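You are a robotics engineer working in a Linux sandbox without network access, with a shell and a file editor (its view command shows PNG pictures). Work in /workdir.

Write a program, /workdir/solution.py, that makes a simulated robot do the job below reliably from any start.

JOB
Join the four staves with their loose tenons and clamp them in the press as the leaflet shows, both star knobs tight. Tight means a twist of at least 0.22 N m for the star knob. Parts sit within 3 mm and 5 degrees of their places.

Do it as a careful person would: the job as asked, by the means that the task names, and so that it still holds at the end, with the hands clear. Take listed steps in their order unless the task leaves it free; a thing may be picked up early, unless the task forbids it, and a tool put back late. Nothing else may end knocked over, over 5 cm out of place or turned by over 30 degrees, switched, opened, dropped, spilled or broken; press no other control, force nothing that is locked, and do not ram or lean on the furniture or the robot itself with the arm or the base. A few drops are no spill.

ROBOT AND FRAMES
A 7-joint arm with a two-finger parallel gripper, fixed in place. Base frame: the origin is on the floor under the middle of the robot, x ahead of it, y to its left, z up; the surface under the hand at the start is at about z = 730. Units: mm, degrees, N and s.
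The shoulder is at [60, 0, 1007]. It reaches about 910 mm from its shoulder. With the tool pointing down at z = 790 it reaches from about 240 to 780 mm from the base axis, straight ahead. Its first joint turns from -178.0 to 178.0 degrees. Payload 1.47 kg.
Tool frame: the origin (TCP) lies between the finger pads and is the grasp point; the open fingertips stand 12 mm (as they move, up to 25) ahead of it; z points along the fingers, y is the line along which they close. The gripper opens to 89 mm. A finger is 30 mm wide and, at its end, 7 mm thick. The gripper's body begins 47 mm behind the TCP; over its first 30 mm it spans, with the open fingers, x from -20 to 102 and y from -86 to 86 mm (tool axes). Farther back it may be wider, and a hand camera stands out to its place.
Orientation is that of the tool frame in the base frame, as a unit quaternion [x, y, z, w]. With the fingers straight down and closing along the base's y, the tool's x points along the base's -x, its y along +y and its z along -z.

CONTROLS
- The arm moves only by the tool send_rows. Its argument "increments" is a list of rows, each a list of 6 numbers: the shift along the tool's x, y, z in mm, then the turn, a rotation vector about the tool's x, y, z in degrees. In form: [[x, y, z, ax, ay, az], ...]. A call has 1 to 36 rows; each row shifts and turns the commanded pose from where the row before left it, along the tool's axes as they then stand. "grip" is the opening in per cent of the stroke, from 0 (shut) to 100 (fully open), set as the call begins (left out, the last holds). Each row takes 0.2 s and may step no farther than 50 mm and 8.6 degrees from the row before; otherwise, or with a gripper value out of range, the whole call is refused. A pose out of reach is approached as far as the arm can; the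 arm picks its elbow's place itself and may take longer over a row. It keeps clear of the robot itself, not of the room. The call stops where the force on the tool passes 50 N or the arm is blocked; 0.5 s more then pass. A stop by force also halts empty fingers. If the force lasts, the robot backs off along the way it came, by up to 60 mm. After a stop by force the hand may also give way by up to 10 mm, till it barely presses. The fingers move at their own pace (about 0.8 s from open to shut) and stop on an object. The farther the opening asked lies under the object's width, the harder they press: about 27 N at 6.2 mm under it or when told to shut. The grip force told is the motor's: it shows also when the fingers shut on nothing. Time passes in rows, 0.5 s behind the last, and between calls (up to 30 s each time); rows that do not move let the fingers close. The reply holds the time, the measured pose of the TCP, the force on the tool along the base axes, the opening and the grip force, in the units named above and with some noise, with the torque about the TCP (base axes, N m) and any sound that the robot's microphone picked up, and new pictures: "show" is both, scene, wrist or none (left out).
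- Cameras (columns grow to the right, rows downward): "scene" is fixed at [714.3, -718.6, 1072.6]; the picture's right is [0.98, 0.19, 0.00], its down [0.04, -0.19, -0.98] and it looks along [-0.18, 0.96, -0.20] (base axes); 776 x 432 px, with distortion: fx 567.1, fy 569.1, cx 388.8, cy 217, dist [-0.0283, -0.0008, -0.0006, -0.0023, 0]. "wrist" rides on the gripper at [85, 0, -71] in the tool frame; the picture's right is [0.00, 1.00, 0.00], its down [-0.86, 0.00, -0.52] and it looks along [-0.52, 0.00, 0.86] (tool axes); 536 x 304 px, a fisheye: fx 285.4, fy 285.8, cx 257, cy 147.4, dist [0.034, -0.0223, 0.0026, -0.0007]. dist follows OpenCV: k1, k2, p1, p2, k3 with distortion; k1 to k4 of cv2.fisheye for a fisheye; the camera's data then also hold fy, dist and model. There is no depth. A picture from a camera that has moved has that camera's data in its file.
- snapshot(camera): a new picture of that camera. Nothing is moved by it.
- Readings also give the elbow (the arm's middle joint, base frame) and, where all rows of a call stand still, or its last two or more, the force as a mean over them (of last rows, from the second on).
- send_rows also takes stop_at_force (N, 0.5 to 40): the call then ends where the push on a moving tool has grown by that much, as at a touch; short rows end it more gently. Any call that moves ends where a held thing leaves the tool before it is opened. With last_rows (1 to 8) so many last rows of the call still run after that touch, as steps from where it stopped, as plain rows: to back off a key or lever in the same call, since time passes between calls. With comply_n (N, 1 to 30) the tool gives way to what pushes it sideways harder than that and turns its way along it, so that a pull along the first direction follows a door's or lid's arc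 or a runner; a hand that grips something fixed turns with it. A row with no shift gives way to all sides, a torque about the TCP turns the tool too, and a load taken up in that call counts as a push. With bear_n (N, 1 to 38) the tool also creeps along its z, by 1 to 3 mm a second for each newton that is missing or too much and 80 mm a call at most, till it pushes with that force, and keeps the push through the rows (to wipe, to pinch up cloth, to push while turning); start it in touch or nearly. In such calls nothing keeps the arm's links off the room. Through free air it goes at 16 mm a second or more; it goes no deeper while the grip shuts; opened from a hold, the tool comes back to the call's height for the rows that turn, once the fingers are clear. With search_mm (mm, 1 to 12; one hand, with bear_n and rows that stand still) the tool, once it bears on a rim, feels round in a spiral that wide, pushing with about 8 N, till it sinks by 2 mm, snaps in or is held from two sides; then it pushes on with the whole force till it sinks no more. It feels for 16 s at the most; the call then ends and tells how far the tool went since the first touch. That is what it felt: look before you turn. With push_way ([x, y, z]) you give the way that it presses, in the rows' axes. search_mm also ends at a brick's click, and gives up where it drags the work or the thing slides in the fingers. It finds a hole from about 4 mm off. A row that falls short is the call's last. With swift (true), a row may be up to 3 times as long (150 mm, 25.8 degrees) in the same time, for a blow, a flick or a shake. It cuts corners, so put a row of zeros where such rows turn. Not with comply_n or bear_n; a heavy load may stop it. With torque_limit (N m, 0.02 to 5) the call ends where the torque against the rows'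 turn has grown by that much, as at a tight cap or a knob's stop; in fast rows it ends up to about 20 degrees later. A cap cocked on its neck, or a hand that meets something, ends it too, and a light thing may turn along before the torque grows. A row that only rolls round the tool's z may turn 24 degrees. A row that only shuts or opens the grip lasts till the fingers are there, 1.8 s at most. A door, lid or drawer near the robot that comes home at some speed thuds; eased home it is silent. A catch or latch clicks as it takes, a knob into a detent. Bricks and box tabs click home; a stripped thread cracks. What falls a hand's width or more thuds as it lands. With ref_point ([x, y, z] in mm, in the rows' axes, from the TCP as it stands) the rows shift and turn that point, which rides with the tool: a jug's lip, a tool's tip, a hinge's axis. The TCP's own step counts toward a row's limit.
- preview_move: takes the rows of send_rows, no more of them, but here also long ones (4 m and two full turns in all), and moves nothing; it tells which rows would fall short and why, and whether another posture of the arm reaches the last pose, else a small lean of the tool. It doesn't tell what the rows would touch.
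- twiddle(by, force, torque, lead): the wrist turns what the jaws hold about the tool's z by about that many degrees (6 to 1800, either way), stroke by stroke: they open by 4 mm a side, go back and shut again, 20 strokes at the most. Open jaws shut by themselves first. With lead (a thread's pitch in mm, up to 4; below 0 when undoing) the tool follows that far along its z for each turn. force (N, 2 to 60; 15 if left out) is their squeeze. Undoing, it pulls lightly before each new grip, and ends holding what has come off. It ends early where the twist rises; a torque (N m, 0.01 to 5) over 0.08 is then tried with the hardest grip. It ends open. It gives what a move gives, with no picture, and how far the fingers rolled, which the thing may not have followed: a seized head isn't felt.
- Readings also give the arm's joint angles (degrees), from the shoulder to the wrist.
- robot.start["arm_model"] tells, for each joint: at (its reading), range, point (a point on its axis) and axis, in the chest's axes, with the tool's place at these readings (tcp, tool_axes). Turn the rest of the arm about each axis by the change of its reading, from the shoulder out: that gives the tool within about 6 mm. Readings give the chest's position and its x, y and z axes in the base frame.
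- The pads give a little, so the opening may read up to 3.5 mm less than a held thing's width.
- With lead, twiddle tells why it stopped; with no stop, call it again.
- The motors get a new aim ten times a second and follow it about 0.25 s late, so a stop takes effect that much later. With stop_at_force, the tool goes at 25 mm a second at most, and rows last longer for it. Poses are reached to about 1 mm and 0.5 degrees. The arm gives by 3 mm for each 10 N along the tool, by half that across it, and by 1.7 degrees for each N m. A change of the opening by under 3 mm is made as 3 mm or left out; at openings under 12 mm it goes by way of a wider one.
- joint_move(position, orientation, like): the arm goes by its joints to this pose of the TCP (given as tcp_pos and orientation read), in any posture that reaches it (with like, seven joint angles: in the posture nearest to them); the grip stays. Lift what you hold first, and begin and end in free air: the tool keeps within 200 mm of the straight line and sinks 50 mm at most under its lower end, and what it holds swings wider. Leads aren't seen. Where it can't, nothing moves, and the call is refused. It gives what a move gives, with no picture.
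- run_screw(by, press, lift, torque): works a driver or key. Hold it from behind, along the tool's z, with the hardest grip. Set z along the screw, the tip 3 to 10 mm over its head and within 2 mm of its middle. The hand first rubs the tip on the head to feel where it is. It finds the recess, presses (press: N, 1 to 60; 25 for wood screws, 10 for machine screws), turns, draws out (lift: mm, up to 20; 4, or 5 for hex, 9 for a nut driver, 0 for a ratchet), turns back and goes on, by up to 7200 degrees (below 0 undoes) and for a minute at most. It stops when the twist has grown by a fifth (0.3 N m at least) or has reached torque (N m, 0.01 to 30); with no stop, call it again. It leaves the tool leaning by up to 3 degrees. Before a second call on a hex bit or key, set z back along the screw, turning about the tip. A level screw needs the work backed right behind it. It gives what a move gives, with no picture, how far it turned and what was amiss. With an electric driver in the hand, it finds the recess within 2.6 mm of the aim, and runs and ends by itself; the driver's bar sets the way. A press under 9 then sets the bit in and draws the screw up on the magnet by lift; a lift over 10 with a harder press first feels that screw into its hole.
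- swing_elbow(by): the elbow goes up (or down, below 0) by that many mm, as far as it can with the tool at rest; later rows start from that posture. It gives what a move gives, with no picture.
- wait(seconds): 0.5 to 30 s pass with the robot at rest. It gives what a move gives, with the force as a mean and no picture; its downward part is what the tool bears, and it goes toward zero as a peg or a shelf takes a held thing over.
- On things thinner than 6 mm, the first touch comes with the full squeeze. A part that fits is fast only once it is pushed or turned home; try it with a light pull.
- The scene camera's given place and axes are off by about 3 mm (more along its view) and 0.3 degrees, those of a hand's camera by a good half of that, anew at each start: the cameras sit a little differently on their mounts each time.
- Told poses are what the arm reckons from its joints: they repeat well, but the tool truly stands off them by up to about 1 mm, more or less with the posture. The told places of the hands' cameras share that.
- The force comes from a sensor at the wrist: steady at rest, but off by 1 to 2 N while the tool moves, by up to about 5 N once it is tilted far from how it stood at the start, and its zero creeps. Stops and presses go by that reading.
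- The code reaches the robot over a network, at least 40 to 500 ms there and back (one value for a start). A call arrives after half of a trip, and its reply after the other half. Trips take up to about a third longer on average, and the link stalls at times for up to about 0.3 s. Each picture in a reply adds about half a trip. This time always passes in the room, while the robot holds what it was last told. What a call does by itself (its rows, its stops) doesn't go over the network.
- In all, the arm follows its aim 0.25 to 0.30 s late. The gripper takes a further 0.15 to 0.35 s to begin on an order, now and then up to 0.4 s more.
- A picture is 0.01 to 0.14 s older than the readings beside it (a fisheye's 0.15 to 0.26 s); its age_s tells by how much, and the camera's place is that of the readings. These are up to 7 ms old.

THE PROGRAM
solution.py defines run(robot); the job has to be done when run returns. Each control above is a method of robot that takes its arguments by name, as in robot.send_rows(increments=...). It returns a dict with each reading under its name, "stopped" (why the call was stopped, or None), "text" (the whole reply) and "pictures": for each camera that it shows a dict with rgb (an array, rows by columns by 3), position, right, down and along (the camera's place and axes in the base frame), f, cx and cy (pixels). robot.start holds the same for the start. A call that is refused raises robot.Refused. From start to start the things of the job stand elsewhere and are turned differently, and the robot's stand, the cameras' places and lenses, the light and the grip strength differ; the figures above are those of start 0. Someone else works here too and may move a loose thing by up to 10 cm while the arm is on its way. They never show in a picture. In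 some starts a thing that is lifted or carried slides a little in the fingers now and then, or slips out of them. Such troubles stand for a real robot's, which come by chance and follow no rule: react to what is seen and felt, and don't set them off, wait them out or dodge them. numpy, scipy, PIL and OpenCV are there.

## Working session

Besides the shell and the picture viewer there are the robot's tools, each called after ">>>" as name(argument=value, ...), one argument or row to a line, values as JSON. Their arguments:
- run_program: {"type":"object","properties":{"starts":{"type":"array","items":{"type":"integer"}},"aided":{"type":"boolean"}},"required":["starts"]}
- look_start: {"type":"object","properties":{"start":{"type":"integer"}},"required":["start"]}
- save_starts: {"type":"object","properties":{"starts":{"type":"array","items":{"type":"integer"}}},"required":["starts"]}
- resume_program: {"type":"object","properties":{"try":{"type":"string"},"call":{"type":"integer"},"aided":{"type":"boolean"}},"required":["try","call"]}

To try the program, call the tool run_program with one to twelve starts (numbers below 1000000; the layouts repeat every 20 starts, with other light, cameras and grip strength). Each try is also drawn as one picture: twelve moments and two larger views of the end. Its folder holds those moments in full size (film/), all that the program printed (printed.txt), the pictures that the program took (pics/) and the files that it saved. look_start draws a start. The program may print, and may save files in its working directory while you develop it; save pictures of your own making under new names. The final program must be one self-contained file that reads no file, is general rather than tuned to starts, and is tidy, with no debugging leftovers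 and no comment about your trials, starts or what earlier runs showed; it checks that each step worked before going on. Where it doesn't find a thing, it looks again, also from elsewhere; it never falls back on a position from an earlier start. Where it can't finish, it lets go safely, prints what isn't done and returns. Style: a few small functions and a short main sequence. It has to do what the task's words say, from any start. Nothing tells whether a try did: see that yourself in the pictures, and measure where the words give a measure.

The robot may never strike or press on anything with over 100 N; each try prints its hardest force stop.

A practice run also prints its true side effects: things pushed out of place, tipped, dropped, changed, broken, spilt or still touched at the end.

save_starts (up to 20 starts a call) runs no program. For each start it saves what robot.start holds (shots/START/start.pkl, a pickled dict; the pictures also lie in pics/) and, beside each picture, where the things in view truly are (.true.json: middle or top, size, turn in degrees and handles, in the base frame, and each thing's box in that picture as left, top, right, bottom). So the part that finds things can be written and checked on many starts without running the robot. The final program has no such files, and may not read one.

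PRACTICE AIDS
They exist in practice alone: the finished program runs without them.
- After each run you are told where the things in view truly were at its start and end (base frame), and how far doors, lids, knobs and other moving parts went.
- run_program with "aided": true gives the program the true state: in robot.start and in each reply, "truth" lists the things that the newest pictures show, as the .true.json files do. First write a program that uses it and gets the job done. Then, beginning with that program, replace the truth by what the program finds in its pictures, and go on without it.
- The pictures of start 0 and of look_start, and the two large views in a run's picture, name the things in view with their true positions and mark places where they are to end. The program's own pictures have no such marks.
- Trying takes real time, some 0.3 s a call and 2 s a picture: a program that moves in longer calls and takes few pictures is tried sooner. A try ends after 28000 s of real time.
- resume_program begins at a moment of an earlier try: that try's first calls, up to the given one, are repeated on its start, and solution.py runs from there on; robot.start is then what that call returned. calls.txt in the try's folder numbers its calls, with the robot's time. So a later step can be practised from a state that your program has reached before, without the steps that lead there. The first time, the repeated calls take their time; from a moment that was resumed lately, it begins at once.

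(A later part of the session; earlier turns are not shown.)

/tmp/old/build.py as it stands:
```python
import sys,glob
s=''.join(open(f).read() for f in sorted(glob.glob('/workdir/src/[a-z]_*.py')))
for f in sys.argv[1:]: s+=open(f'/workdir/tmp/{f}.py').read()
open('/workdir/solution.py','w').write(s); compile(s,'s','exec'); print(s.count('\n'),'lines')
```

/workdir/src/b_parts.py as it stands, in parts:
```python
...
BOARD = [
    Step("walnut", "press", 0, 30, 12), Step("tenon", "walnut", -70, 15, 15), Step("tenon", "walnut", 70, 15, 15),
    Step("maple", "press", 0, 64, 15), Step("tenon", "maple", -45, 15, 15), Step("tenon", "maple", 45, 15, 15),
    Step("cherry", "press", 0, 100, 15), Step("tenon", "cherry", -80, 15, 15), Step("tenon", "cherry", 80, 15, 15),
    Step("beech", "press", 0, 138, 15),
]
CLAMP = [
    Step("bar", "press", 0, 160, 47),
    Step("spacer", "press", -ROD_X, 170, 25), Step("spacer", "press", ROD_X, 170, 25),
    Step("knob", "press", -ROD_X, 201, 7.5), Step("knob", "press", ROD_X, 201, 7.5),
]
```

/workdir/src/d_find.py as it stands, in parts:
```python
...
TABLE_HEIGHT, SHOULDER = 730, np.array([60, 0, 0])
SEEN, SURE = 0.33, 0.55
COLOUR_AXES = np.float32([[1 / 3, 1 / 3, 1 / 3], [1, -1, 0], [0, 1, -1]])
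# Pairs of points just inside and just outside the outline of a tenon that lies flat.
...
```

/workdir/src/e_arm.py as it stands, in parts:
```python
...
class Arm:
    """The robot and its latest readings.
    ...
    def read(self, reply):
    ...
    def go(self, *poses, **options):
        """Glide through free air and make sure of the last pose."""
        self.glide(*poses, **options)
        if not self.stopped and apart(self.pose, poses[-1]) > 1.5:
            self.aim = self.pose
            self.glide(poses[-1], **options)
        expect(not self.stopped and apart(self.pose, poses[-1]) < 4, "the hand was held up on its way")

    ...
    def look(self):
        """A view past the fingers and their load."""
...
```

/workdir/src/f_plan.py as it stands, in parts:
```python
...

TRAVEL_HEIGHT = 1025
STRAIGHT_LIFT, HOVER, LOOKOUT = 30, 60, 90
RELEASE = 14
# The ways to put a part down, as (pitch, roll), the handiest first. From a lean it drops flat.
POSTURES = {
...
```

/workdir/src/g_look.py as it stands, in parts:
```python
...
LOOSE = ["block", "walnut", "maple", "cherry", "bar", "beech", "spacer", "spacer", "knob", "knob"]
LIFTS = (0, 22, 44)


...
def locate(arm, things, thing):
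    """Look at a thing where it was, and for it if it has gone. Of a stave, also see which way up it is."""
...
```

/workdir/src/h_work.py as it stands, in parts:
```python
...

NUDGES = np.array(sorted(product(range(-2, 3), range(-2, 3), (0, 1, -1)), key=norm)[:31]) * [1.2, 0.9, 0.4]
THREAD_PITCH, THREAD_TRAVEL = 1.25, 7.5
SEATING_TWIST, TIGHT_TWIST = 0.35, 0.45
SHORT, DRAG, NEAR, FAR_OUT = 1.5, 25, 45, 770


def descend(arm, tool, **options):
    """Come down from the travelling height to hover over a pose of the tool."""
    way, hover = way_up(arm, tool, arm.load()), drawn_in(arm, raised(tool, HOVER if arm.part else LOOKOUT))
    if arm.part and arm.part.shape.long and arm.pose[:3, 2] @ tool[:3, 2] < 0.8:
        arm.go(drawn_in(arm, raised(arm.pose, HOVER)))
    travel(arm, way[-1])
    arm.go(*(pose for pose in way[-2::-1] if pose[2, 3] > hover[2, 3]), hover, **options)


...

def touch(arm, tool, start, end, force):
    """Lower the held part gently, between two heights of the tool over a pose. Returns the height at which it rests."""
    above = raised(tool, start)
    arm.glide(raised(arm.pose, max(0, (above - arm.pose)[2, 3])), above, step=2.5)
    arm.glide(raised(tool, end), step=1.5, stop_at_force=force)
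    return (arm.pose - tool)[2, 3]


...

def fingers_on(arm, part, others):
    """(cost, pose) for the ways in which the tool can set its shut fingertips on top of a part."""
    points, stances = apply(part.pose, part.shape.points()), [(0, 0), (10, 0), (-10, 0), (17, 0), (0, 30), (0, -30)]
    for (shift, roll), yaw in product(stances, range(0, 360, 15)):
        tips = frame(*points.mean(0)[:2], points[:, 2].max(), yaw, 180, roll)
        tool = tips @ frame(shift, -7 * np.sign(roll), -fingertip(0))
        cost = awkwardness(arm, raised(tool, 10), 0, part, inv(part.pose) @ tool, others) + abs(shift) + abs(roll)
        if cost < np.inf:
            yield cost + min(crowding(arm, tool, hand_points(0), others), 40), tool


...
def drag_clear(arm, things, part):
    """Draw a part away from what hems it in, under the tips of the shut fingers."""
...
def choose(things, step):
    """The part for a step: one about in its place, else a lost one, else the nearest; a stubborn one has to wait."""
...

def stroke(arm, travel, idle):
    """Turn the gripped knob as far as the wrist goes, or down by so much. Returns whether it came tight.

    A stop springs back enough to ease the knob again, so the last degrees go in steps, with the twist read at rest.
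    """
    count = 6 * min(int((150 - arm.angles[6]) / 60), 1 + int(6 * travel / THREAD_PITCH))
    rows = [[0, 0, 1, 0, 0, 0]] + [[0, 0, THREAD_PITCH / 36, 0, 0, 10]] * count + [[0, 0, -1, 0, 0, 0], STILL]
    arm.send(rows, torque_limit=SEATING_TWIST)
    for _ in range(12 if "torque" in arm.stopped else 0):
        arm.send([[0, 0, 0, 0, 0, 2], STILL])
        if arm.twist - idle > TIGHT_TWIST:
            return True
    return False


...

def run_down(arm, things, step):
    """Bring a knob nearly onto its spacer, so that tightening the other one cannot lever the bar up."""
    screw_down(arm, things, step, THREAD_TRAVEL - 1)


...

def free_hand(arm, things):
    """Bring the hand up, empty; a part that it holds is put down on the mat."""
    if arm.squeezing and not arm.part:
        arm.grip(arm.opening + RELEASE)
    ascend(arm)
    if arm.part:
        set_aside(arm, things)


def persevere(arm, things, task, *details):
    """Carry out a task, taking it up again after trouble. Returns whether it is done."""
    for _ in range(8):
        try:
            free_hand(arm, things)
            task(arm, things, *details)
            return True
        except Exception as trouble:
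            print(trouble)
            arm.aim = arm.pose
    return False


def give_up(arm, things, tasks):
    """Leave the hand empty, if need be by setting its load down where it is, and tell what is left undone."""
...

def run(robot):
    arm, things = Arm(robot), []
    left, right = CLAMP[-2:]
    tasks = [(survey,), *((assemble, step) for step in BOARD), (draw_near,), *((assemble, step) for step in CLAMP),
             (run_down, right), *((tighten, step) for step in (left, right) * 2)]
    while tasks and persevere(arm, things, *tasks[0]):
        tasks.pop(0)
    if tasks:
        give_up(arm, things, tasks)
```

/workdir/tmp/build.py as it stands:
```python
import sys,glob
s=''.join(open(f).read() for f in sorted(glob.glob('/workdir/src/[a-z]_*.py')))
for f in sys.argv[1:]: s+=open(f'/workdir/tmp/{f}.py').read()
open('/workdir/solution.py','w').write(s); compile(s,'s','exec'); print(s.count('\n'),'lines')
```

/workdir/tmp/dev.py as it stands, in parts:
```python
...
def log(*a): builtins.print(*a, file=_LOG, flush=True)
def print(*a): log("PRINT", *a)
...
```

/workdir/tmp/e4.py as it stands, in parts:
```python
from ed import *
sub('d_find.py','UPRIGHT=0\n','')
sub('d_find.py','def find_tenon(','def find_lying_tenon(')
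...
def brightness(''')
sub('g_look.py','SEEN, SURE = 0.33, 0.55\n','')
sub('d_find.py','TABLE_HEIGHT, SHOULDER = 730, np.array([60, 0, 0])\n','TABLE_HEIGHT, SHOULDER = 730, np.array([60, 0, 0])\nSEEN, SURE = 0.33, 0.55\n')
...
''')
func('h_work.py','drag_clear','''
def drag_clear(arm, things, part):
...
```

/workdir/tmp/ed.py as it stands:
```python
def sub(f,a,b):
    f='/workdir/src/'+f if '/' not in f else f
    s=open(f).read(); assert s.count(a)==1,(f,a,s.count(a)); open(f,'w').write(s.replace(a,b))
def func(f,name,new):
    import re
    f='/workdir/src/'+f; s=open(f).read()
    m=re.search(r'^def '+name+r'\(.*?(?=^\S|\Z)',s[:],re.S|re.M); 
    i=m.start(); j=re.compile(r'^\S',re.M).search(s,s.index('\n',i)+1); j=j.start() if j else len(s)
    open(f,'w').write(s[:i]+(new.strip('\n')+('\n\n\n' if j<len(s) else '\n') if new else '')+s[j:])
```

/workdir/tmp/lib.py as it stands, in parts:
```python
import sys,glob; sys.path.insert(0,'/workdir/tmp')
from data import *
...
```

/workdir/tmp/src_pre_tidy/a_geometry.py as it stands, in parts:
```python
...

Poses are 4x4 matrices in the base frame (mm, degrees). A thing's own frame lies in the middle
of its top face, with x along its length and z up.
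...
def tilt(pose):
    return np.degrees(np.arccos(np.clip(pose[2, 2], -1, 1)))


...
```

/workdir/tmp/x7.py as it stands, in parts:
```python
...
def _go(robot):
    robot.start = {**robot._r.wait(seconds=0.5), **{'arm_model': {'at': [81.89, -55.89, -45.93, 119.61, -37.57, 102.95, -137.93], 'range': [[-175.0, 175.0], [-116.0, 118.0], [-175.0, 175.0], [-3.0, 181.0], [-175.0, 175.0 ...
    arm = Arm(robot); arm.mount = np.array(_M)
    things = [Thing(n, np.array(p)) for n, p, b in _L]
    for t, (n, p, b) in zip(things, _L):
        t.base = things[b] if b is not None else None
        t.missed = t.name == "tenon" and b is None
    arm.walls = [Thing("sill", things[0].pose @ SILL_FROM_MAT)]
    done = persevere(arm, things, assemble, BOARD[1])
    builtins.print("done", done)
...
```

```bash
cd /workdir; grep -v "snap$" runs/036_start509/log.txt | cut -c1-170 | head -50
```

```text
==== assemble (Step(part='tenon', landmark='walnut', x=-70, z=15, depth=15),) @call 0
  1 send1 {'grip': 15.730337078651685} t438 [647.5, 219.8, 1097.2] e[0. 0. 0.] F[0.2, 0.0, 0.0] M[0.02, 0.02, -0.01] op14.0 J3 -4.0 J7 24.1  mean force: [0.27, -0.07, 0.0
> locate tenon @call 1
  2 join  t441 [620.8, 241.3, 1053.9] e[ 0.5  0.1 -0.3] F[-0.3, 0.8, -1.4] M[-0.01, 0.0, -0.01] op14.0 J3 0.5 J7 -102.3 
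  3 wait  t442 [620.8, 241.3, 1053.9] e[ 0.5  0.1 -0.3] F[-0.4, 0.8, -1.4] M[-0.02, -0.01, -0.01] op14.0 J3 0.5 J7 -102.2  mean force: [-0.37, 0.8, -1.37]
  5 join  t443 [659.4, 112.2, 1054.8] e[-0.3  0.7  0.6] F[0.0, 0.2, -1.3] M[0.06, 0.02, 0.0] op14.0 J3 1.2 J7 -102.5 
  6 wait  t445 [659.9, 112.2, 1054.5] e[0.2 0.7 0.3] F[0.0, 0.7, -1.2] M[0.0, 0.01, -0.01] op14.0 J3 1.1 J7 -102.4  mean force: [-0.06, 0.79, -1.24]
find: tenon met 0.81 [658.3 251.2 742.8] y124.7 t90.0 T[646.0, 242.0, 743.0] y-52.0 t90 d(local)[-0.5  0.2 -0.3] (0.6s)
easiest_grasp: None (0.6s)
easiest_grasp: None (0.8s)
easiest_grasp: cost 57.2 face [ 0.  1. -0.] lean 8 at [ 9.9  0.  21.4] open 41 (6.8s)
  8 join  t455 [651.2, 235.1, 1051.7] e[-0.4  0.6 -0.1] F[0.0, 0.1, -0.5] M[0.0, -0.01, 0.0] op14.0 J3 2.1 J7 -104.9 
  9 send8 {'grip': np.float64(46.06741573033708)} t458 [651.4, 234.8, 857.1] e[-0.2  0.3 -0.1] F[-0.2, 0.2, -0.5] M[-0.02, -0.03, 0.0] op40.9 J3 0.1 J7 -109.5 
  10 wait  t459 [651.3, 234.8, 857.6] e[-0.3  0.3  0.4] F[-0.1, 0.4, -0.4] M[-0.05, -0.01, 0.0] op40.9 J3 0.1 J7 -109.5  mean force: [-0.11, 0.33, -0.37]
refit: tenon met 0.37 [658.5 251.1 742.8] y124.2 t90.0 moved [-0.1 -0.   0.2  0. ] T[646.0, 242.0, 743.0] y-52.0 t90 d(local)[-0.5  0.2 -0.5] (0.0s)
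find: tenon met 0.67 [658.5 251.2 742.8] y124.5 t90.0 T[646.0, 242.0, 743.0] y-52.0 t90 d(local)[-0.5  0.2 -0.5] (0.4s)
refit: tenon met 0.36 [658.6 251.1 742.8] y123.5 t90.0 moved [-0.1 -0.   0.   0. ] T[646.0, 242.0, 743.0] y-52.0 t90 d(local)[-0.6  0.2 -0.5] (0.0s)
  12 send4  t461 [651.7, 234.4, 796.9] e[ 0.  -0.1 -0.3] F[0.0, 0.3, -0.5] M[-0.03, 0.0, -0.01] op40.9 J3 0.8 J7 -109.9  mean force: [0.1, 0.43, -0.82]
  13 send8 {'stop_at_force': 5} t463 [651.8, 234.6, 773.1] e[ 0.1  0.1 -0.1] F[-0.2, 0.3, -0.4] M[-0.04, -0.02, -0.01] op40.9 J3 1.1 J7 -110.1 
  14 send9 {'stop_at_force': 2.5} t465 [652.0, 234.8, 766.4] e[0.3 0.3 5.2] F[-0.1, 0.3, 0.0] M[-0.05, -0.02, 0.0] op40.9 J3 1.2 J7 -110.1 stopped in row 7: the force on 
  15 send1 {'grip': 0.0} t467 [652.3, 234.7, 767.2] e[ 0.3 -0.1  0.8] F[0.2, 0.5, 1.4] M[-0.03, -0.01, 0.0] op30.5/28 J3 1.2 J7 -110.2  mean force: [-0.3, 0.21, 0.72]
  16 send4  t468 [652.4, 234.5, 787.1] e[ 0.1 -0.2 -0.1] F[-0.1, 0.3, -0.5] M[-0.03, -0.01, -0.01] op30.5 J3 1.3 J7 -109.8 
  17 send12  t471 [652.8, 234.4, 1052.1] e[ 0.4 -0.1 -0.1] F[-0.1, 0.4, -0.6] M[-0.04, -0.02, -0.01] op30.5 J3 3.3 J7 -104.0 
> set_aside  @call 17
  18 join  t475 [277.3, 466.8, 1052.7] e[-0.6 -0.3  0.5] F[0.5, 0.2, -0.1] M[-0.01, 0.06, 0.0] op30.5 J3 10.8 J7 22.3 
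  19 send9  t478 [278.1, 467.3, 826.6] e[ 0.2  0.2 -0.4] F[0.5, 0.2, -0.2] M[-0.02, 0.07, 0.0] op30.5 J3 10.6 J7 28.3 
  20 send15 {'stop_at_force': 5} t481 [278.0, 467.8, 773.5] e[0.1 0.7 0.5] F[0.5, 0.3, -0.3] M[-0.03, 0.06, 0.0] op30.5 J3 8.7 J7 31.3 
  21 send10 {'stop_at_force': 2.5} t483 [277.9, 468.2, 768.7] e[0.  1.1 7.7] F[0.3, 0.4, 0.2] M[-0.01, 0.04, -0.01] op30.5 J3 8.4 J7 31.6 stopped in row 7: the force on t
  22 send1 {'grip': 50.0} t485 [278.0, 467.3, 767.2] e[ 0.1 -0.9 -1.5] F[0.4, 0.1, -0.2] M[-0.01, 0.05, 0.0] op44.0 J3 8.4 J7 31.6  mean force: [0.34, 0.11, 0.03]
  23 send5  t487 [275.8, 464.6, 850.8] e[ 0.2 -0.2 -1.2] F[0.5, 0.2, -0.4] M[-0.02, 0.06, 0.0] op44.0 J3 11.8 J7 27.4 
  24 send8  t489 [275.1, 463.9, 1050.5] e[-0.7 -0.7 -1.4] F[0.2, -0.1, -0.4] M[0.03, 0.03, 0.01] op44.0 J3 14.1 J7 22.6 
  25 send2  t490 [276.0, 464.9, 1051.3] e[ 0.2  0.3 -0.6] F[0.4, 0.1, -0.4] M[-0.01, 0.06, 0.0] op44.0 J3 14.0 J7 22.3 
> locate tenon @call 25
  26 join  t493 [259.5, 480.2, 1054.2] e[ 0.2 -0.2  0. ] F[-1.6, 0.4, -1.1] M[-0.02, -0.13, -0.03] op44.0 J3 6.7 J7 -107.0 
  27 wait  t494 [259.5, 480.1, 1054.1] e[ 0.2 -0.3 -0.1] F[-1.6, 0.4, -1.3] M[-0.02, -0.13, -0.03] op44.0 J3 6.7 J7 -107.0  mean force: [-1.56, 0.39, -1.21]
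  29 join  t496 [380.6, 410.3, 1054.4] e[0.7 0.2 0.2] F[-0.9, 0.9, -1.4] M[-0.06, -0.08, -0.01] op44.0 J3 0.3 J7 -107.8 
  30 wait  t497 [379.9, 410.3, 1054.2] e[0.  0.2 0. ] F[-1.2, 0.7, -1.4] M[-0.03, -0.08, -0.03] op44.0 J3 0.4 J7 -107.8  mean force: [-1.28, 0.62, -1.39]
refit: tenon met 0.81 [295.9 464.3 742.8] y47.4 t90.0 moved [ 0.6 -0.  -0.3  0. ] T[285.0, 474.0, 743.0] y-132.0 t90 d(local)[-0.2  0.2  0.5] (0.0s)
easiest_grasp: None (3.4s)
easiest_grasp: cost 24.0 face [ 0.  1. -0.] lean 55 at [14.6  0.  21.5] open 31 (6.5s)
  32 join  t513 [274.1, 485.1, 1052.1] e[0.1 0.7 0.5] F[0.8, -0.9, 0.6] M[0.14, 0.13, 0.02] op44.0 J3 -0.7 J7 123.3 
  33 send8 {'grip': np.float64(34.831460674157306)} t515 [274.2, 484.8, 857.0] e[ 0.2  0.4 -0.4] F[1.1, -0.9, 0.7] M[0.15, 0.16, 0.0] op31.1 J3 0.3 J7 139.2 
  34 wait  t516 [274.0, 484.8, 857.2] e[-0.   0.4 -0.2] F[1.2, -0.8, 0.8] M[0.16, 0.17, -0.01] op31.1 J3 0.3 J7 139.2  mean force: [1.1, -0.86, 0.71]
refit: tenon met 0.71 [295.2 464.  742.8] y47.7 t90.0 moved [-0.7  0.  -0.3 -0. ] T[285.0, 474.0, 743.0] y-132.0 t90 d(local)[0.5 0.2 0.8] (0.0s)
find: tenon met 0.85 [295.1 464.  742.8] y47.3 t90.0 T[285.0, 474.0, 743.0] y-132.0 t90 d(local)[0.5 0.2 0.8] (0.4s)
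refit: tenon met 0.72 [295.2 464.  742.8] y47.8 t90.0 moved [ 0.  0.  0. -0.] T[285.0, 474.0, 743.0] y-132.0 t90 d(local)[0.5 0.2 0.8] (0.0s)
  36 send4  t518 [273.7, 484.0, 797.1] e[ 0.5  0.  -0.3] F[1.1, -0.9, 0.8] M[0.16, 0.17, 0.01] op31.1 J3 0.1 J7 143.0  mean force: [1.21, -0.87, 0.28]
  37 send7 {'stop_at_force': 5} t520 [273.3, 484.0, 773.3] e[ 0.1  0.  -0.1] F[1.0, -0.9, 0.7] M[0.16, 0.16, 0.02] op31.1 J3 0.0 J7 144.2 
  38 send9 {'stop_at_force': 2.5} t522 [273.6, 484.1, 767.0] e[0.4 0.1 5.6] F[0.8, -1.1, 1.1] M[0.15, 0.15, 0.03] op31.1 J3 -0.1 J7 144.4 stopped in row 6: the force on t
  39 send1 {'grip': 0.0} t524 [273.5, 484.1, 767.3] e[-0.1  0.   0.3] F[0.8, -1.0, 1.6] M[0.15, 0.16, 0.02] op19.9/28 J3 -0.1 J7 144.4  mean force: [0.89, -1.09, 1.23]
```

```bash
cd /workdir; python - <<'EOF'
s=open('tmp/x7.py').read()
s=s.replace('''    done = persevere(arm, things, assemble, BOARD[1])''','''    global fingers_on
    f0 = fingers_on
    fingers_on = lambda *a: (o for o in f0(*a) if tilt(o[1]) < 160)
    free_hand(arm, things)
    part = choose(things, BOARD[1])
    for k in range(2):
        locate(arm, things, part); log("BEFORE", part.pose[:3, 3])
        drag_clear(arm, things, part); log("PLANNED", part.pose[:3, 3])
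    locate(arm, things, part); done = part.pose[:3, 3]''')
open('tmp/x7.py','w').write(s)
EOF
python tmp/build.py dev x7
```

```text
1549 lines
```

>>> resume_program(
  try="035_start509",
  call=221,
  aided=true,
)

```text
start 509: the program ran to its end; ended at 506 s after 37 calls; force stops 0; side effects: none; picture: runs/037_start509/film.png
truly, at the start (base frame, mm): walnut stave middle [438.0, 576.0, 761.0], turned -43.0 degrees; loose tenon middle [687.0, 185.0, 760.0], turned -45.0 degrees; loose tenon middle [722.0, 149.0, 760.0], turned -45.0 degrees; maple stave middle [173.0, 449.0, 757.0], turned -45.0 degrees; loose tenon middle [757.0, 114.0, 760.0], turned -45.0 degrees; loose tenon middle [721.0, 218.0, 760.0], turned -45.0 degrees; cherry stave middle [325.0, 561.0, 758.0], turned 164.0 degrees; loose tenon middle [756.0, 183.0, 760.0], turned -45.0 degrees; loose tenon middle [791.0, 148.0, 760.0], turned -45.0 degrees; beech stave middle [205.0, 361.0, 759.0], turned 138.0 degrees; clamp bar middle [396.0, 240.0, 751.0], turned -45.0 degrees; nylon spacer middle [653.0, 73.0, 745.0], turned -42.0 degrees; nylon spacer middle [659.0, -31.0, 745.0], turned -104.0 degrees; star knob middle [311.0, 249.0, 752.0], turned 126.0 degrees; star knob middle [750.0, 33.0, 752.0], turned 39.0 degrees
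truly, at the end (base frame, mm): walnut stave middle [505.0, 350.0, 791.0], turned -45.0 degrees; loose tenon middle [664.0, 235.0, 743.0], turned -52.0 degrees; loose tenon middle [722.0, 149.0, 760.0], turned -45.0 degrees; maple stave middle [173.0, 449.0, 757.0], turned -45.0 degrees; loose tenon middle [757.0, 114.0, 760.0], turned -45.0 degrees; loose tenon middle [721.0, 218.0, 760.0], turned -45.0 degrees; cherry stave middle [325.0, 561.0, 758.0], turned 164.0 degrees; loose tenon middle [756.0, 183.0, 760.0], turned -45.0 degrees; loose tenon middle [791.0, 148.0, 760.0], turned -45.0 degrees; beech stave middle [205.0, 361.0, 759.0], turned 138.0 degrees; clamp bar middle [396.0, 240.0, 751.0], turned -45.0 degrees; nylon spacer middle [653.0, 73.0, 745.0], turned -42.0 degrees; nylon spacer middle [659.0, -31.0, 745.0], turned -104.0 degrees; star knob middle [311.0, 249.0, 752.0], turned 126.0 degrees; star knob middle [750.0, 33.0, 752.0], turned 39.0 degrees; tenon block middle [739.0, 166.0, 749.0], turned -45.0 degrees
done [675.3 244.2 742.8]
```

```bash
cd /workdir; grep -v "snap$\|wait\|join" runs/037_start509/log.txt | cut -c1-230 | head -40
```

```text
  1 send1 {'grip': 15.730337078651685} t438 [647.5, 219.8, 1097.2] e[0. 0. 0.] F[0.3, 0.0, 0.0] M[0.01, 0.04, -0.01] op14.0 J3 -4.0 J7 24.1  mean force: [0.27, -0.07, 0.02]
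> locate tenon @call 1
find: tenon met 0.83 [658.7 250.5 742.8] y124.6 t90.0 T[646.0, 242.0, 743.0] y-52.0 t90 d(local)[ 0.2  0.2 -0.3] (0.7s)
BEFORE [658.7 250.5 742.8]
  9 send8 {'grip': 0} t452 [650.3, 237.4, 860.7] e[-0.4  0.1 -0.3] F[-1.0, 0.7, -1.3] M[-0.01, -0.08, -0.04] op0.0/23 J3 -3.9 J7 -37.8 
  10 send22 {'stop_at_force': 5} t457 [650.2, 237.5, 776.1] e[-0.5  0.2 -0.9] F[-1.1, 0.7, -1.2] M[-0.03, -0.09, -0.03] op0.0 J3 -3.1 J7 -41.3 
  11 send9 {'stop_at_force': 2.5} t459 [650.8, 237.3, 769.7] e[0.1 0.  4.7] F[-1.6, 0.7, -0.4] M[-0.03, -0.08, -0.03] op0.0 J3 -3.0 J7 -41.5 stopped in row 8: the force on the tool changed by as much as was asked; the commanded po
  12 send14 {'bear_n': 4} t462 [650.6, 214.0, 769.3] e[-0.2  1.7 -0.4] F[-1.3, 2.8, 4.3] M[0.03, 0.0, -0.03] op0.0 J3 -3.1 J7 -44.0 
  13 send12  t465 [613.2, 199.9, 1047.7] e[ 0.2 -0.5 -2.5] F[-1.1, 0.6, -1.1] M[-0.02, -0.09, -0.04] op0.0 J3 -0.4 J7 -30.9 
  14 send2  t466 [613.3, 201.0, 1049.1] e[ 0.3  0.6 -1.1] F[-1.0, 0.7, -1.4] M[-0.02, -0.06, -0.03] op0.0 J3 -0.3 J7 -30.5 
  15 send1 {'grip': 15.730337078651685} t468 [613.3, 201.0, 1049.1] e[ 0.3  0.6 -1.1] F[-0.9, 0.8, -1.3] M[-0.04, -0.05, -0.02] op14.0 J3 -0.3 J7 -30.5  mean force: [-1.05, 0.77, -1.36]
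PLANNED [658.7 225.5 742.8]
> locate tenon @call 15
refit: tenon met 0.77 [657.4 227.2 742.8] y127.3 t90.0 moved [ 2.2 -0.  -0.1 -0. ] T[645.0, 219.0, 743.0] y-52.0 t90 d(local)[1.  0.2 0.2] (0.0s)
BEFORE [657.4 227.2 742.8]
  23 send8 {'grip': 0} t483 [648.5, 212.5, 861.2] e[0.  0.1 0.2] F[-0.6, 0.6, -1.1] M[-0.02, -0.04, -0.03] op0.0/23 J3 0.5 J7 -30.0 
  24 send23 {'stop_at_force': 5} t488 [648.7, 212.4, 777.6] e[0.2 0.  0.6] F[-0.5, 0.4, -1.1] M[0.02, -0.03, -0.03] op0.0 J3 1.4 J7 -33.9 
  25 send10 {'stop_at_force': 2.5} t490 [648.6, 212.6, 769.7] e[0.1 0.2 4.7] F[-0.8, 0.4, -0.4] M[0.01, -0.03, -0.02] op0.0 J3 1.6 J7 -34.2 stopped in row 8: the force on the tool changed by as much as was asked; the commanded pos
  26 send14 {'bear_n': 4} t494 [667.6, 228.8, 769.4] e[ 1.3 -1.5 -0.3] F[-2.0, -1.2, 3.7] M[-0.01, 0.0, -0.03] op0.0 J3 1.9 J7 -31.3 
  27 send12  t497 [649.8, 222.5, 1046.6] e[ 0.9  0.7 -3.6] F[-0.6, 0.6, -1.2] M[-0.01, -0.04, -0.03] op0.0 J3 4.4 J7 -15.1 
  28 send2  t498 [648.3, 221.8, 1050.1] e[-0.6  0.  -0.1] F[-0.8, 0.7, -1.2] M[-0.01, -0.06, -0.04] op0.0 J3 4.4 J7 -14.9 
  29 send1 {'grip': 15.730337078651685} t500 [648.3, 221.8, 1050.1] e[-0.6  0.  -0.1] F[-0.7, 0.7, -1.3] M[-0.01, -0.05, -0.04] op14.0 J3 4.4 J7 -14.9  mean force: [-0.74, 0.69, -1.27]
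PLANNED [675.1 244.9 742.8]
> locate tenon @call 29
refit: tenon met 0.80 [675.3 244.2 742.8] y127.4 t90.0 moved [-0.7 -0.  -0.2 -0. ] T[664.0, 235.0, 743.0] y-52.0 t90 d(local)[-0.4  0.2  0.4] (0.0s)
END
```

```bash
cd /workdir/tmp; cat > /tmp/e3.py <<'EOF'
import sys; sys.path.insert(0,'/workdir/tmp')
from ed import *
sub('a_geometry.py','''Poses are 4x4 matrices''','''The parts are found in the wrist camera's pictures by colour and edges. Each is looked at again before
it is taken, fitted by touch, and checked by eye once it is let go. The knobs are turned until the wrist
feels them tight. A step that goes wrong is taken up again from a fresh look.

Poses are 4x4 matrices''')
sub('d_find.py','''SEEN, SURE = 0.33, 0.55
''','''SEEN, SURE = 0.33, 0.55  # shares of a thing's edges that have to show
''')
sub('f_plan.py','''TRAVEL_HEIGHT = 1025
STRAIGHT_LIFT, HOVER, LOOKOUT = 30, 60, 90
RELEASE = 14
''','''TRAVEL_HEIGHT = 1025  # above everything on the table
STRAIGHT_LIFT, HOVER, LOOKOUT = 30, 60, 90  # heights over a grasp
RELEASE = 14  # how much wider the fingers open to let go
''')
sub('g_look.py','''LIFTS = (0, 22, 44)
''','''LIFTS = (0, 22, 44)  # how far above the mat a stray part may lie
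''')
sub('h_work.py','''NUDGES = np.array(''','''# The offsets (x, y, yaw) at which a part that does not sink is tried, the smallest first.
NUDGES = np.array(''')
sub('h_work.py','''SEATING_TWIST, TIGHT_TWIST = 0.35, 0.45
SHORT, DRAG, NEAR, FAR_OUT = 1.5, 25, 45, 770
''','''SEATING_TWIST, TIGHT_TWIST = 0.35, 0.45  # N m
SHORT = 1.5  # how far the hand may stop above a goal
DRAG = 25  # how far a hemmed-in part is drawn
NEAR = 45  # a part this close to its place may already sit in it
FAR_OUT = 770  # beyond this radius, the clamped press would be in the arm's way
''')
sub('h_work.py','print(trouble)','print("setback:", trouble)')
sub('h_work.py','''def stroke(arm, travel, idle):''','''# ---------------------------------------------------------------- the knobs

def stroke(arm, travel, idle):''')
sub('h_work.py','''def free_hand(arm, things):''','''# ---------------------------------------------------------------- the whole job

def free_hand(arm, things):''')
sub('h_work.py','''def touch(arm, tool, start, end, force):''','''# ---------------------------------------------------------------- fitting the parts

def touch(arm, tool, start, end, force):''')
sub('h_work.py','''def fingers_on(arm, part, others):''','''# ---------------------------------------------------------------- fetching the parts, however they lie

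def fingers_on(arm, part, others):''')
func('h_work.py','run','''def run(robot):
    arm, things = Arm(robot), []
    left, right = CLAMP[-2:]
    tasks = [(survey,)]
    tasks += [(assemble, step) for step in BOARD] + [(draw_near,)]
    tasks += [(assemble, step) for step in CLAMP] + [(run_down, right)]
    tasks += [(tighten, knob) for knob in (left, right, left, right)]
    while tasks and persevere(arm, things, *tasks[0]):
        tasks.pop(0)
    if tasks:
        give_up(arm, things, tasks)
''')
EOF
python /tmp/e3.py; cd ..; python - <<'EOF'
import re
f='src/h_work.py'; s=open(f).read()
# keep each constant with the section that uses it
blk=s[s.index('# The offsets'):s.index('def descend')]
print(blk)
EOF
grep -n "travel\b" src/h_work.py
```

```text
# The offsets (x, y, yaw) at which a part that does not sink is tried, the smallest first.
NUDGES = np.array(sorted(product(range(-2, 3), range(-2, 3), (0, 1, -1)), key=norm)[:31]) * [1.2, 0.9, 0.4]
THREAD_PITCH, THREAD_TRAVEL = 1.25, 7.5
SEATING_TWIST, TIGHT_TWIST = 0.35, 0.45  # N m
SHORT = 1.5  # how far the hand may stop above a goal
DRAG = 25  # how far a hemmed-in part is drawn
NEAR = 45  # a part this close to its place may already sit in it
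FAR_OUT = 770  # beyond this radius, the clamped press would be in the arm's way



20:    travel(arm, way[-1])
277:def stroke(arm, travel, idle):
282:    count = 6 * min(int((150 - arm.angles[6]) / 60), 1 + int(6 * travel / THREAD_PITCH))
302:def screw_down(arm, things, step, travel):
311:        tight = stroke(arm, travel - (goal - knob.pose)[2, 3], idle)
314:        if tight or (goal - knob.pose)[2, 3] > travel:
```

```bash
cd /workdir/tmp; cat > /tmp/e4.py <<'EOF'
import sys,re; sys.path.insert(0,'/workdir/tmp')
from ed import *
f='/workdir/src/h_work.py'; s=open(f).read()
blk=s[s.index('# The offsets'):s.index('def descend')]; L=blk.strip().split('\n')
s=s.replace(blk,L[4]+'\n\n\n')
def put(title,lines):
    global s
    s=s.replace(title+'\n\n',title+'\n\n'+'\n'.join(lines)+'\n\n\n')
put('- fitting the parts',L[0:2]); put('- fetching the parts, however they lie',L[5:8]); put('- the knobs',L[2:4])
i=s.index('def stroke'); j=s.index('def run_down')
s=s[:i]+re.sub(r'\btravel\b','depth',s[i:j])+s[j:]
open(f,'w').write(s)
EOF
python /tmp/e4.py; cd ..; python tmp/build.py; awk 'length>120' solution.py; sed -n '/handling the parts/,$p' solution.py | sed -n '1,12p;88,100p;168,236p;275,400p'; cd tmp; python mock.py 103 | tail -3
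```

```text
1476 lines
# ---------------------------------------------------------------- handling the parts

SHORT = 1.5  # how far the hand may stop above a goal


def descend(arm, tool, **options):
    """Come down from the travelling height to hover over a pose of the tool."""
    way, hover = way_up(arm, tool, arm.load()), drawn_in(arm, raised(tool, HOVER if arm.part else LOOKOUT))
    if arm.part and arm.part.shape.long and arm.pose[:3, 2] @ tool[:3, 2] < 0.8:
        arm.go(drawn_in(arm, raised(arm.pose, HOVER)))
    travel(arm, way[-1])
    arm.go(*(pose for pose in way[-2::-1] if pose[2, 3] > hover[2, 3]), hover, **options)
# The offsets (x, y, yaw) at which a part that does not sink is tried, the smallest first.
NUDGES = np.array(sorted(product(range(-2, 3), range(-2, 3), (0, 1, -1)), key=norm)[:31]) * [1.2, 0.9, 0.4]


def touch(arm, tool, start, end, force):
    """Lower the held part gently, between two heights of the tool over a pose. Returns the height at which it rests."""
    above = raised(tool, start)
    arm.glide(raised(arm.pose, max(0, (above - arm.pose)[2, 3])), above, step=2.5)
    arm.glide(raised(tool, end), step=1.5, stop_at_force=force)
    return (arm.pose - tool)[2, 3]


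def feel_round(arm):
    expect(carry(arm, things, alike(part, goal_of(things, step))), f"the {part.name} cannot be brought to its place")
    turn = inv(goal_of(things, step)) @ part.pose
    correct(views + [arm.look()], things, named(things, step.landmark))
    seat(arm, goal_of(things, step) @ turn, step.depth)
    let_go(arm)
    views = [arm.look()]
    ascend(arm)
    expect(confirm(views, things, part, step), f"the {part.name} does not sit in its place")


# ---------------------------------------------------------------- fetching the parts, however they lie

DRAG = 25  # how far a hemmed-in part is drawn
NEAR = 45  # a part this close to its place may already sit in it
FAR_OUT = 770  # beyond this radius, the clamped press would be in the arm's way


def fingers_on(arm, part, others):
    """(cost, pose) for the ways in which the tool can set its shut fingertips on top of a part."""
    points, stances = apply(part.pose, part.shape.points()), [(0, 0), (10, 0), (-10, 0), (17, 0), (0, 30), (0, -30)]
    for (shift, roll), yaw in product(stances, range(0, 360, 15)):
        tips = frame(*points.mean(0)[:2], points[:, 2].max(), yaw, 180, roll)
        tool = tips @ frame(shift, -7 * np.sign(roll), -fingertip(0))
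        cost = awkwardness(arm, raised(tool, 10), 0, part, inv(part.pose) @ tool, others) + abs(shift) + abs(roll)
        if cost < np.inf:
            yield cost + min(crowding(arm, tool, hand_points(0), others), 40), tool


def relief(part, way, others):
    """How much room and reach a part gains by a shift. Chance has a say, so that a second try differs."""
    points = apply(part.pose, part.shape.points())
    swept = np.linspace(points, apply(way, points), 4)[1:].reshape(-1, 3)
    too_far = max(0, radius_of(way @ part.pose) - FAR_OUT + 2 * DRAG)
    return room(swept, others[1:], 1).min() - too_far / 5 + np.random.uniform(0, 2)


def drag_clear(arm, things, part):
    """Draw a part away from what hems it in, under the tips of the shut fingers."""
    others, ways = besides(things, part), [frame(*shift) for shift in circle(2 * DRAG, 24)]
    ways.sort(key=lambda way: -relief(part, way, others))
    stances = sorted(fingers_on(arm, part, others), key=score_of)[:20]
    moves = ((way, tool) for way in ways[:8] for _, tool in stances
             if crowding(arm, way @ raised(tool, 10), hand_points(0), others) < np.inf)
    way, tool = next(moves, (None, None))
    expect(way is not None, f"the hand cannot get at the {part.name}")
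    descend(arm, tool, grip=0)
    lower(arm, tool)
    arm.glide(way @ arm.pose, step=2, bear_n=4, push_way=(-arm.pose[2, :3]).tolist())
    arm.aim, part.pose = arm.pose, way @ part.pose
    ascend(arm)
    arm.grip(RELEASE)


def rearrange(arm, things, part):
    """Move a part that lies awkwardly, so that it lies handier. If it is hemmed in, move a neighbour or drag it."""
    points = apply(part.pose, part.shape.points())
    gaps = [(room(points, [thing], 1).min(), thing) for thing in things if thing.loose and thing is not part]
    for thing in [part] + [thing for gap, thing in sorted(gaps, key=score_of) if gap < 70]:
        if thing is not part:
            locate(arm, things, thing)
        others = besides(things, thing)
        for goals in resting_poses(thing, others):
            if grasp := easiest_grasp(arm, thing, goals, others):
                take(arm, things, thing, grasp)
                return set_aside(arm, things)
    drag_clear(arm, things, part)


def draw_near(arm, things):
# ---------------------------------------------------------------- the knobs

THREAD_PITCH, THREAD_TRAVEL = 1.25, 7.5
SEATING_TWIST, TIGHT_TWIST = 0.35, 0.45  # N m


def stroke(arm, depth, idle):
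    """Turn the gripped knob as far as the wrist goes, or down by so much. Returns whether it came tight.

    A stop springs back enough to ease the knob again, so the last degrees go in steps, with the twist read at rest.
    """
    count = 6 * min(int((150 - arm.angles[6]) / 60), 1 + int(6 * depth / THREAD_PITCH))
    rows = [[0, 0, 1, 0, 0, 0]] + [[0, 0, THREAD_PITCH / 36, 0, 0, 10]] * count + [[0, 0, -1, 0, 0, 0], STILL]
    arm.send(rows, torque_limit=SEATING_TWIST)
    for _ in range(12 if "torque" in arm.stopped else 0):
        arm.send([[0, 0, 0, 0, 0, 2], STILL])
        if arm.twist - idle > TIGHT_TWIST:
            return True
    return False


def regrip(arm, knob, hold):
    """Open the fingers, wind the wrist back by whole lobes of the star and shut them on its flats again."""
    lobes = int((arm.angles[6] + 168) / 60)
    arm.grip(knob.shape.length + RELEASE)
    arm.send([[0, 0, 0, 0, 0, -20]] * 3 * lobes + [STILL])
    arm.aim = arm.pose
    arm.go(knob.pose @ hold @ frame(yaw=-60 * lobes))
    arm.grip(0)


def screw_down(arm, things, step, depth):
    """Turn a knob until it is so far down its rod, or tight. Returns whether it is tight, and how far down it is."""
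    watch_press(arm, things)
    goal, idle = goal_of(things, step), arm.twist
    knob = min((thing for thing in things if thing.name == "knob"), key=lambda thing: apart(thing.pose, goal))
    plain = [(arm.solve(knob.pose @ grasp.face @ grasp.hold), grasp) for grasp in grasps(knob.shape) if grasp.cost == 0]
    hold = close_on(arm, things, knob, min(plain, key=lambda pair: np.inf if pair[0] is None else pair[0][6])[1])
    while True:
        wrist = arm.angles[6]
        tight = stroke(arm, depth - (goal - knob.pose)[2, 3], idle)
        arm.aim, sunk = arm.pose, THREAD_PITCH * (arm.angles[6] - wrist) / 360
        knob.pose = frame(*knob.pose[:3, 3] - [0, 0, sunk], heading((arm.pose @ inv(hold))[:, 0]))
        if tight or (goal - knob.pose)[2, 3] > depth:
            break
        regrip(arm, knob, hold)
    if not tight:
        arm.glide(raised(arm.pose, 4), step=1, stop_at_force=3)
    on_thread, down = tight or arm.stopped, (goal - knob.pose)[2, 3]
    arm.grip(knob.shape.length + RELEASE)
    ascend(arm)
    if not on_thread:
        knob.pose = raised(knob.pose, down)
        raise Trouble("a knob has not taken its thread")
    return tight, down


def run_down(arm, things, step):
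    """Bring a knob nearly onto its spacer, so that tightening the other one cannot lever the bar up."""
    screw_down(arm, things, step, THREAD_TRAVEL - 1)


def tighten(arm, things, step):
    tight, down = screw_down(arm, things, step, THREAD_TRAVEL + 3)
    expect(tight and down > THREAD_TRAVEL - 3, "a knob is not down and tight")


# ---------------------------------------------------------------- the whole job

def free_hand(arm, things):
    """Bring the hand up, empty; a part that it holds is put down on the mat."""
    if arm.squeezing and not arm.part:
        arm.grip(arm.opening + RELEASE)
    ascend(arm)
    if arm.part:
        set_aside(arm, things)


def persevere(arm, things, task, *details):
    """Carry out a task, taking it up again after trouble. Returns whether it is done."""
    for _ in range(8):
        try:
            free_hand(arm, things)
            task(arm, things, *details)
            return True
        except Exception as trouble:
            print("setback:", trouble)
            arm.aim = arm.pose
    return False


def give_up(arm, things, tasks):
    """Leave the hand empty, if need be by setting its load down where it is, and tell what is left undone."""
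    with suppress(Exception):
        free_hand(arm, things)
    with suppress(Exception):
        if arm.part:
            lower(arm, raised(arm.pose, TABLE_HEIGHT - apply(arm.pose, arm.load())[:, 2].min()))
            let_go(arm)
    for task, *steps in tasks:
        print("not done:", task.__name__, *(step.part for step in steps))


def run(robot):
    arm, things = Arm(robot), []
    left, right = CLAMP[-2:]
    tasks = [(survey,)]
    tasks += [(assemble, step) for step in BOARD] + [(draw_near,)]
    tasks += [(assemble, step) for step in CLAMP] + [(run_down, right)]
    tasks += [(tighten, knob) for knob in (left, right, left, right)]
    while tasks and persevere(arm, things, *tasks[0]):
        tasks.pop(0)
    if tasks:
        give_up(arm, things, tasks)
   spacer t0 lean 10 cost 10 w24.0 3.0s
   spacer t0 lean 45 cost 11 w24.0 3.5s
483 calls [np.float64(975.5), np.float64(975.3)]
```

```bash
cd /workdir; python tmp/build.py; cp -r src tmp/src_038; cp solution.py tmp/final_038.py; md5sum solution.py; grep -n "truth\|pickle\|open(" solution.py; head -5 runs/032_start484/calls.txt; ls runs/032_start484 | grep -v "^s[0-9t]"
```

```text
1476 lines
752cba3e7afa6506d0d03fd8d7a22a62  solution.py
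1 1.5 s joint_move
2 2.9 s wait
3 3.2 s snapshot
4 5.8 s joint_move
5 7.1 s wait
calls.txt
film
film.png
log.txt
pics
printed.txt
solution.py
```

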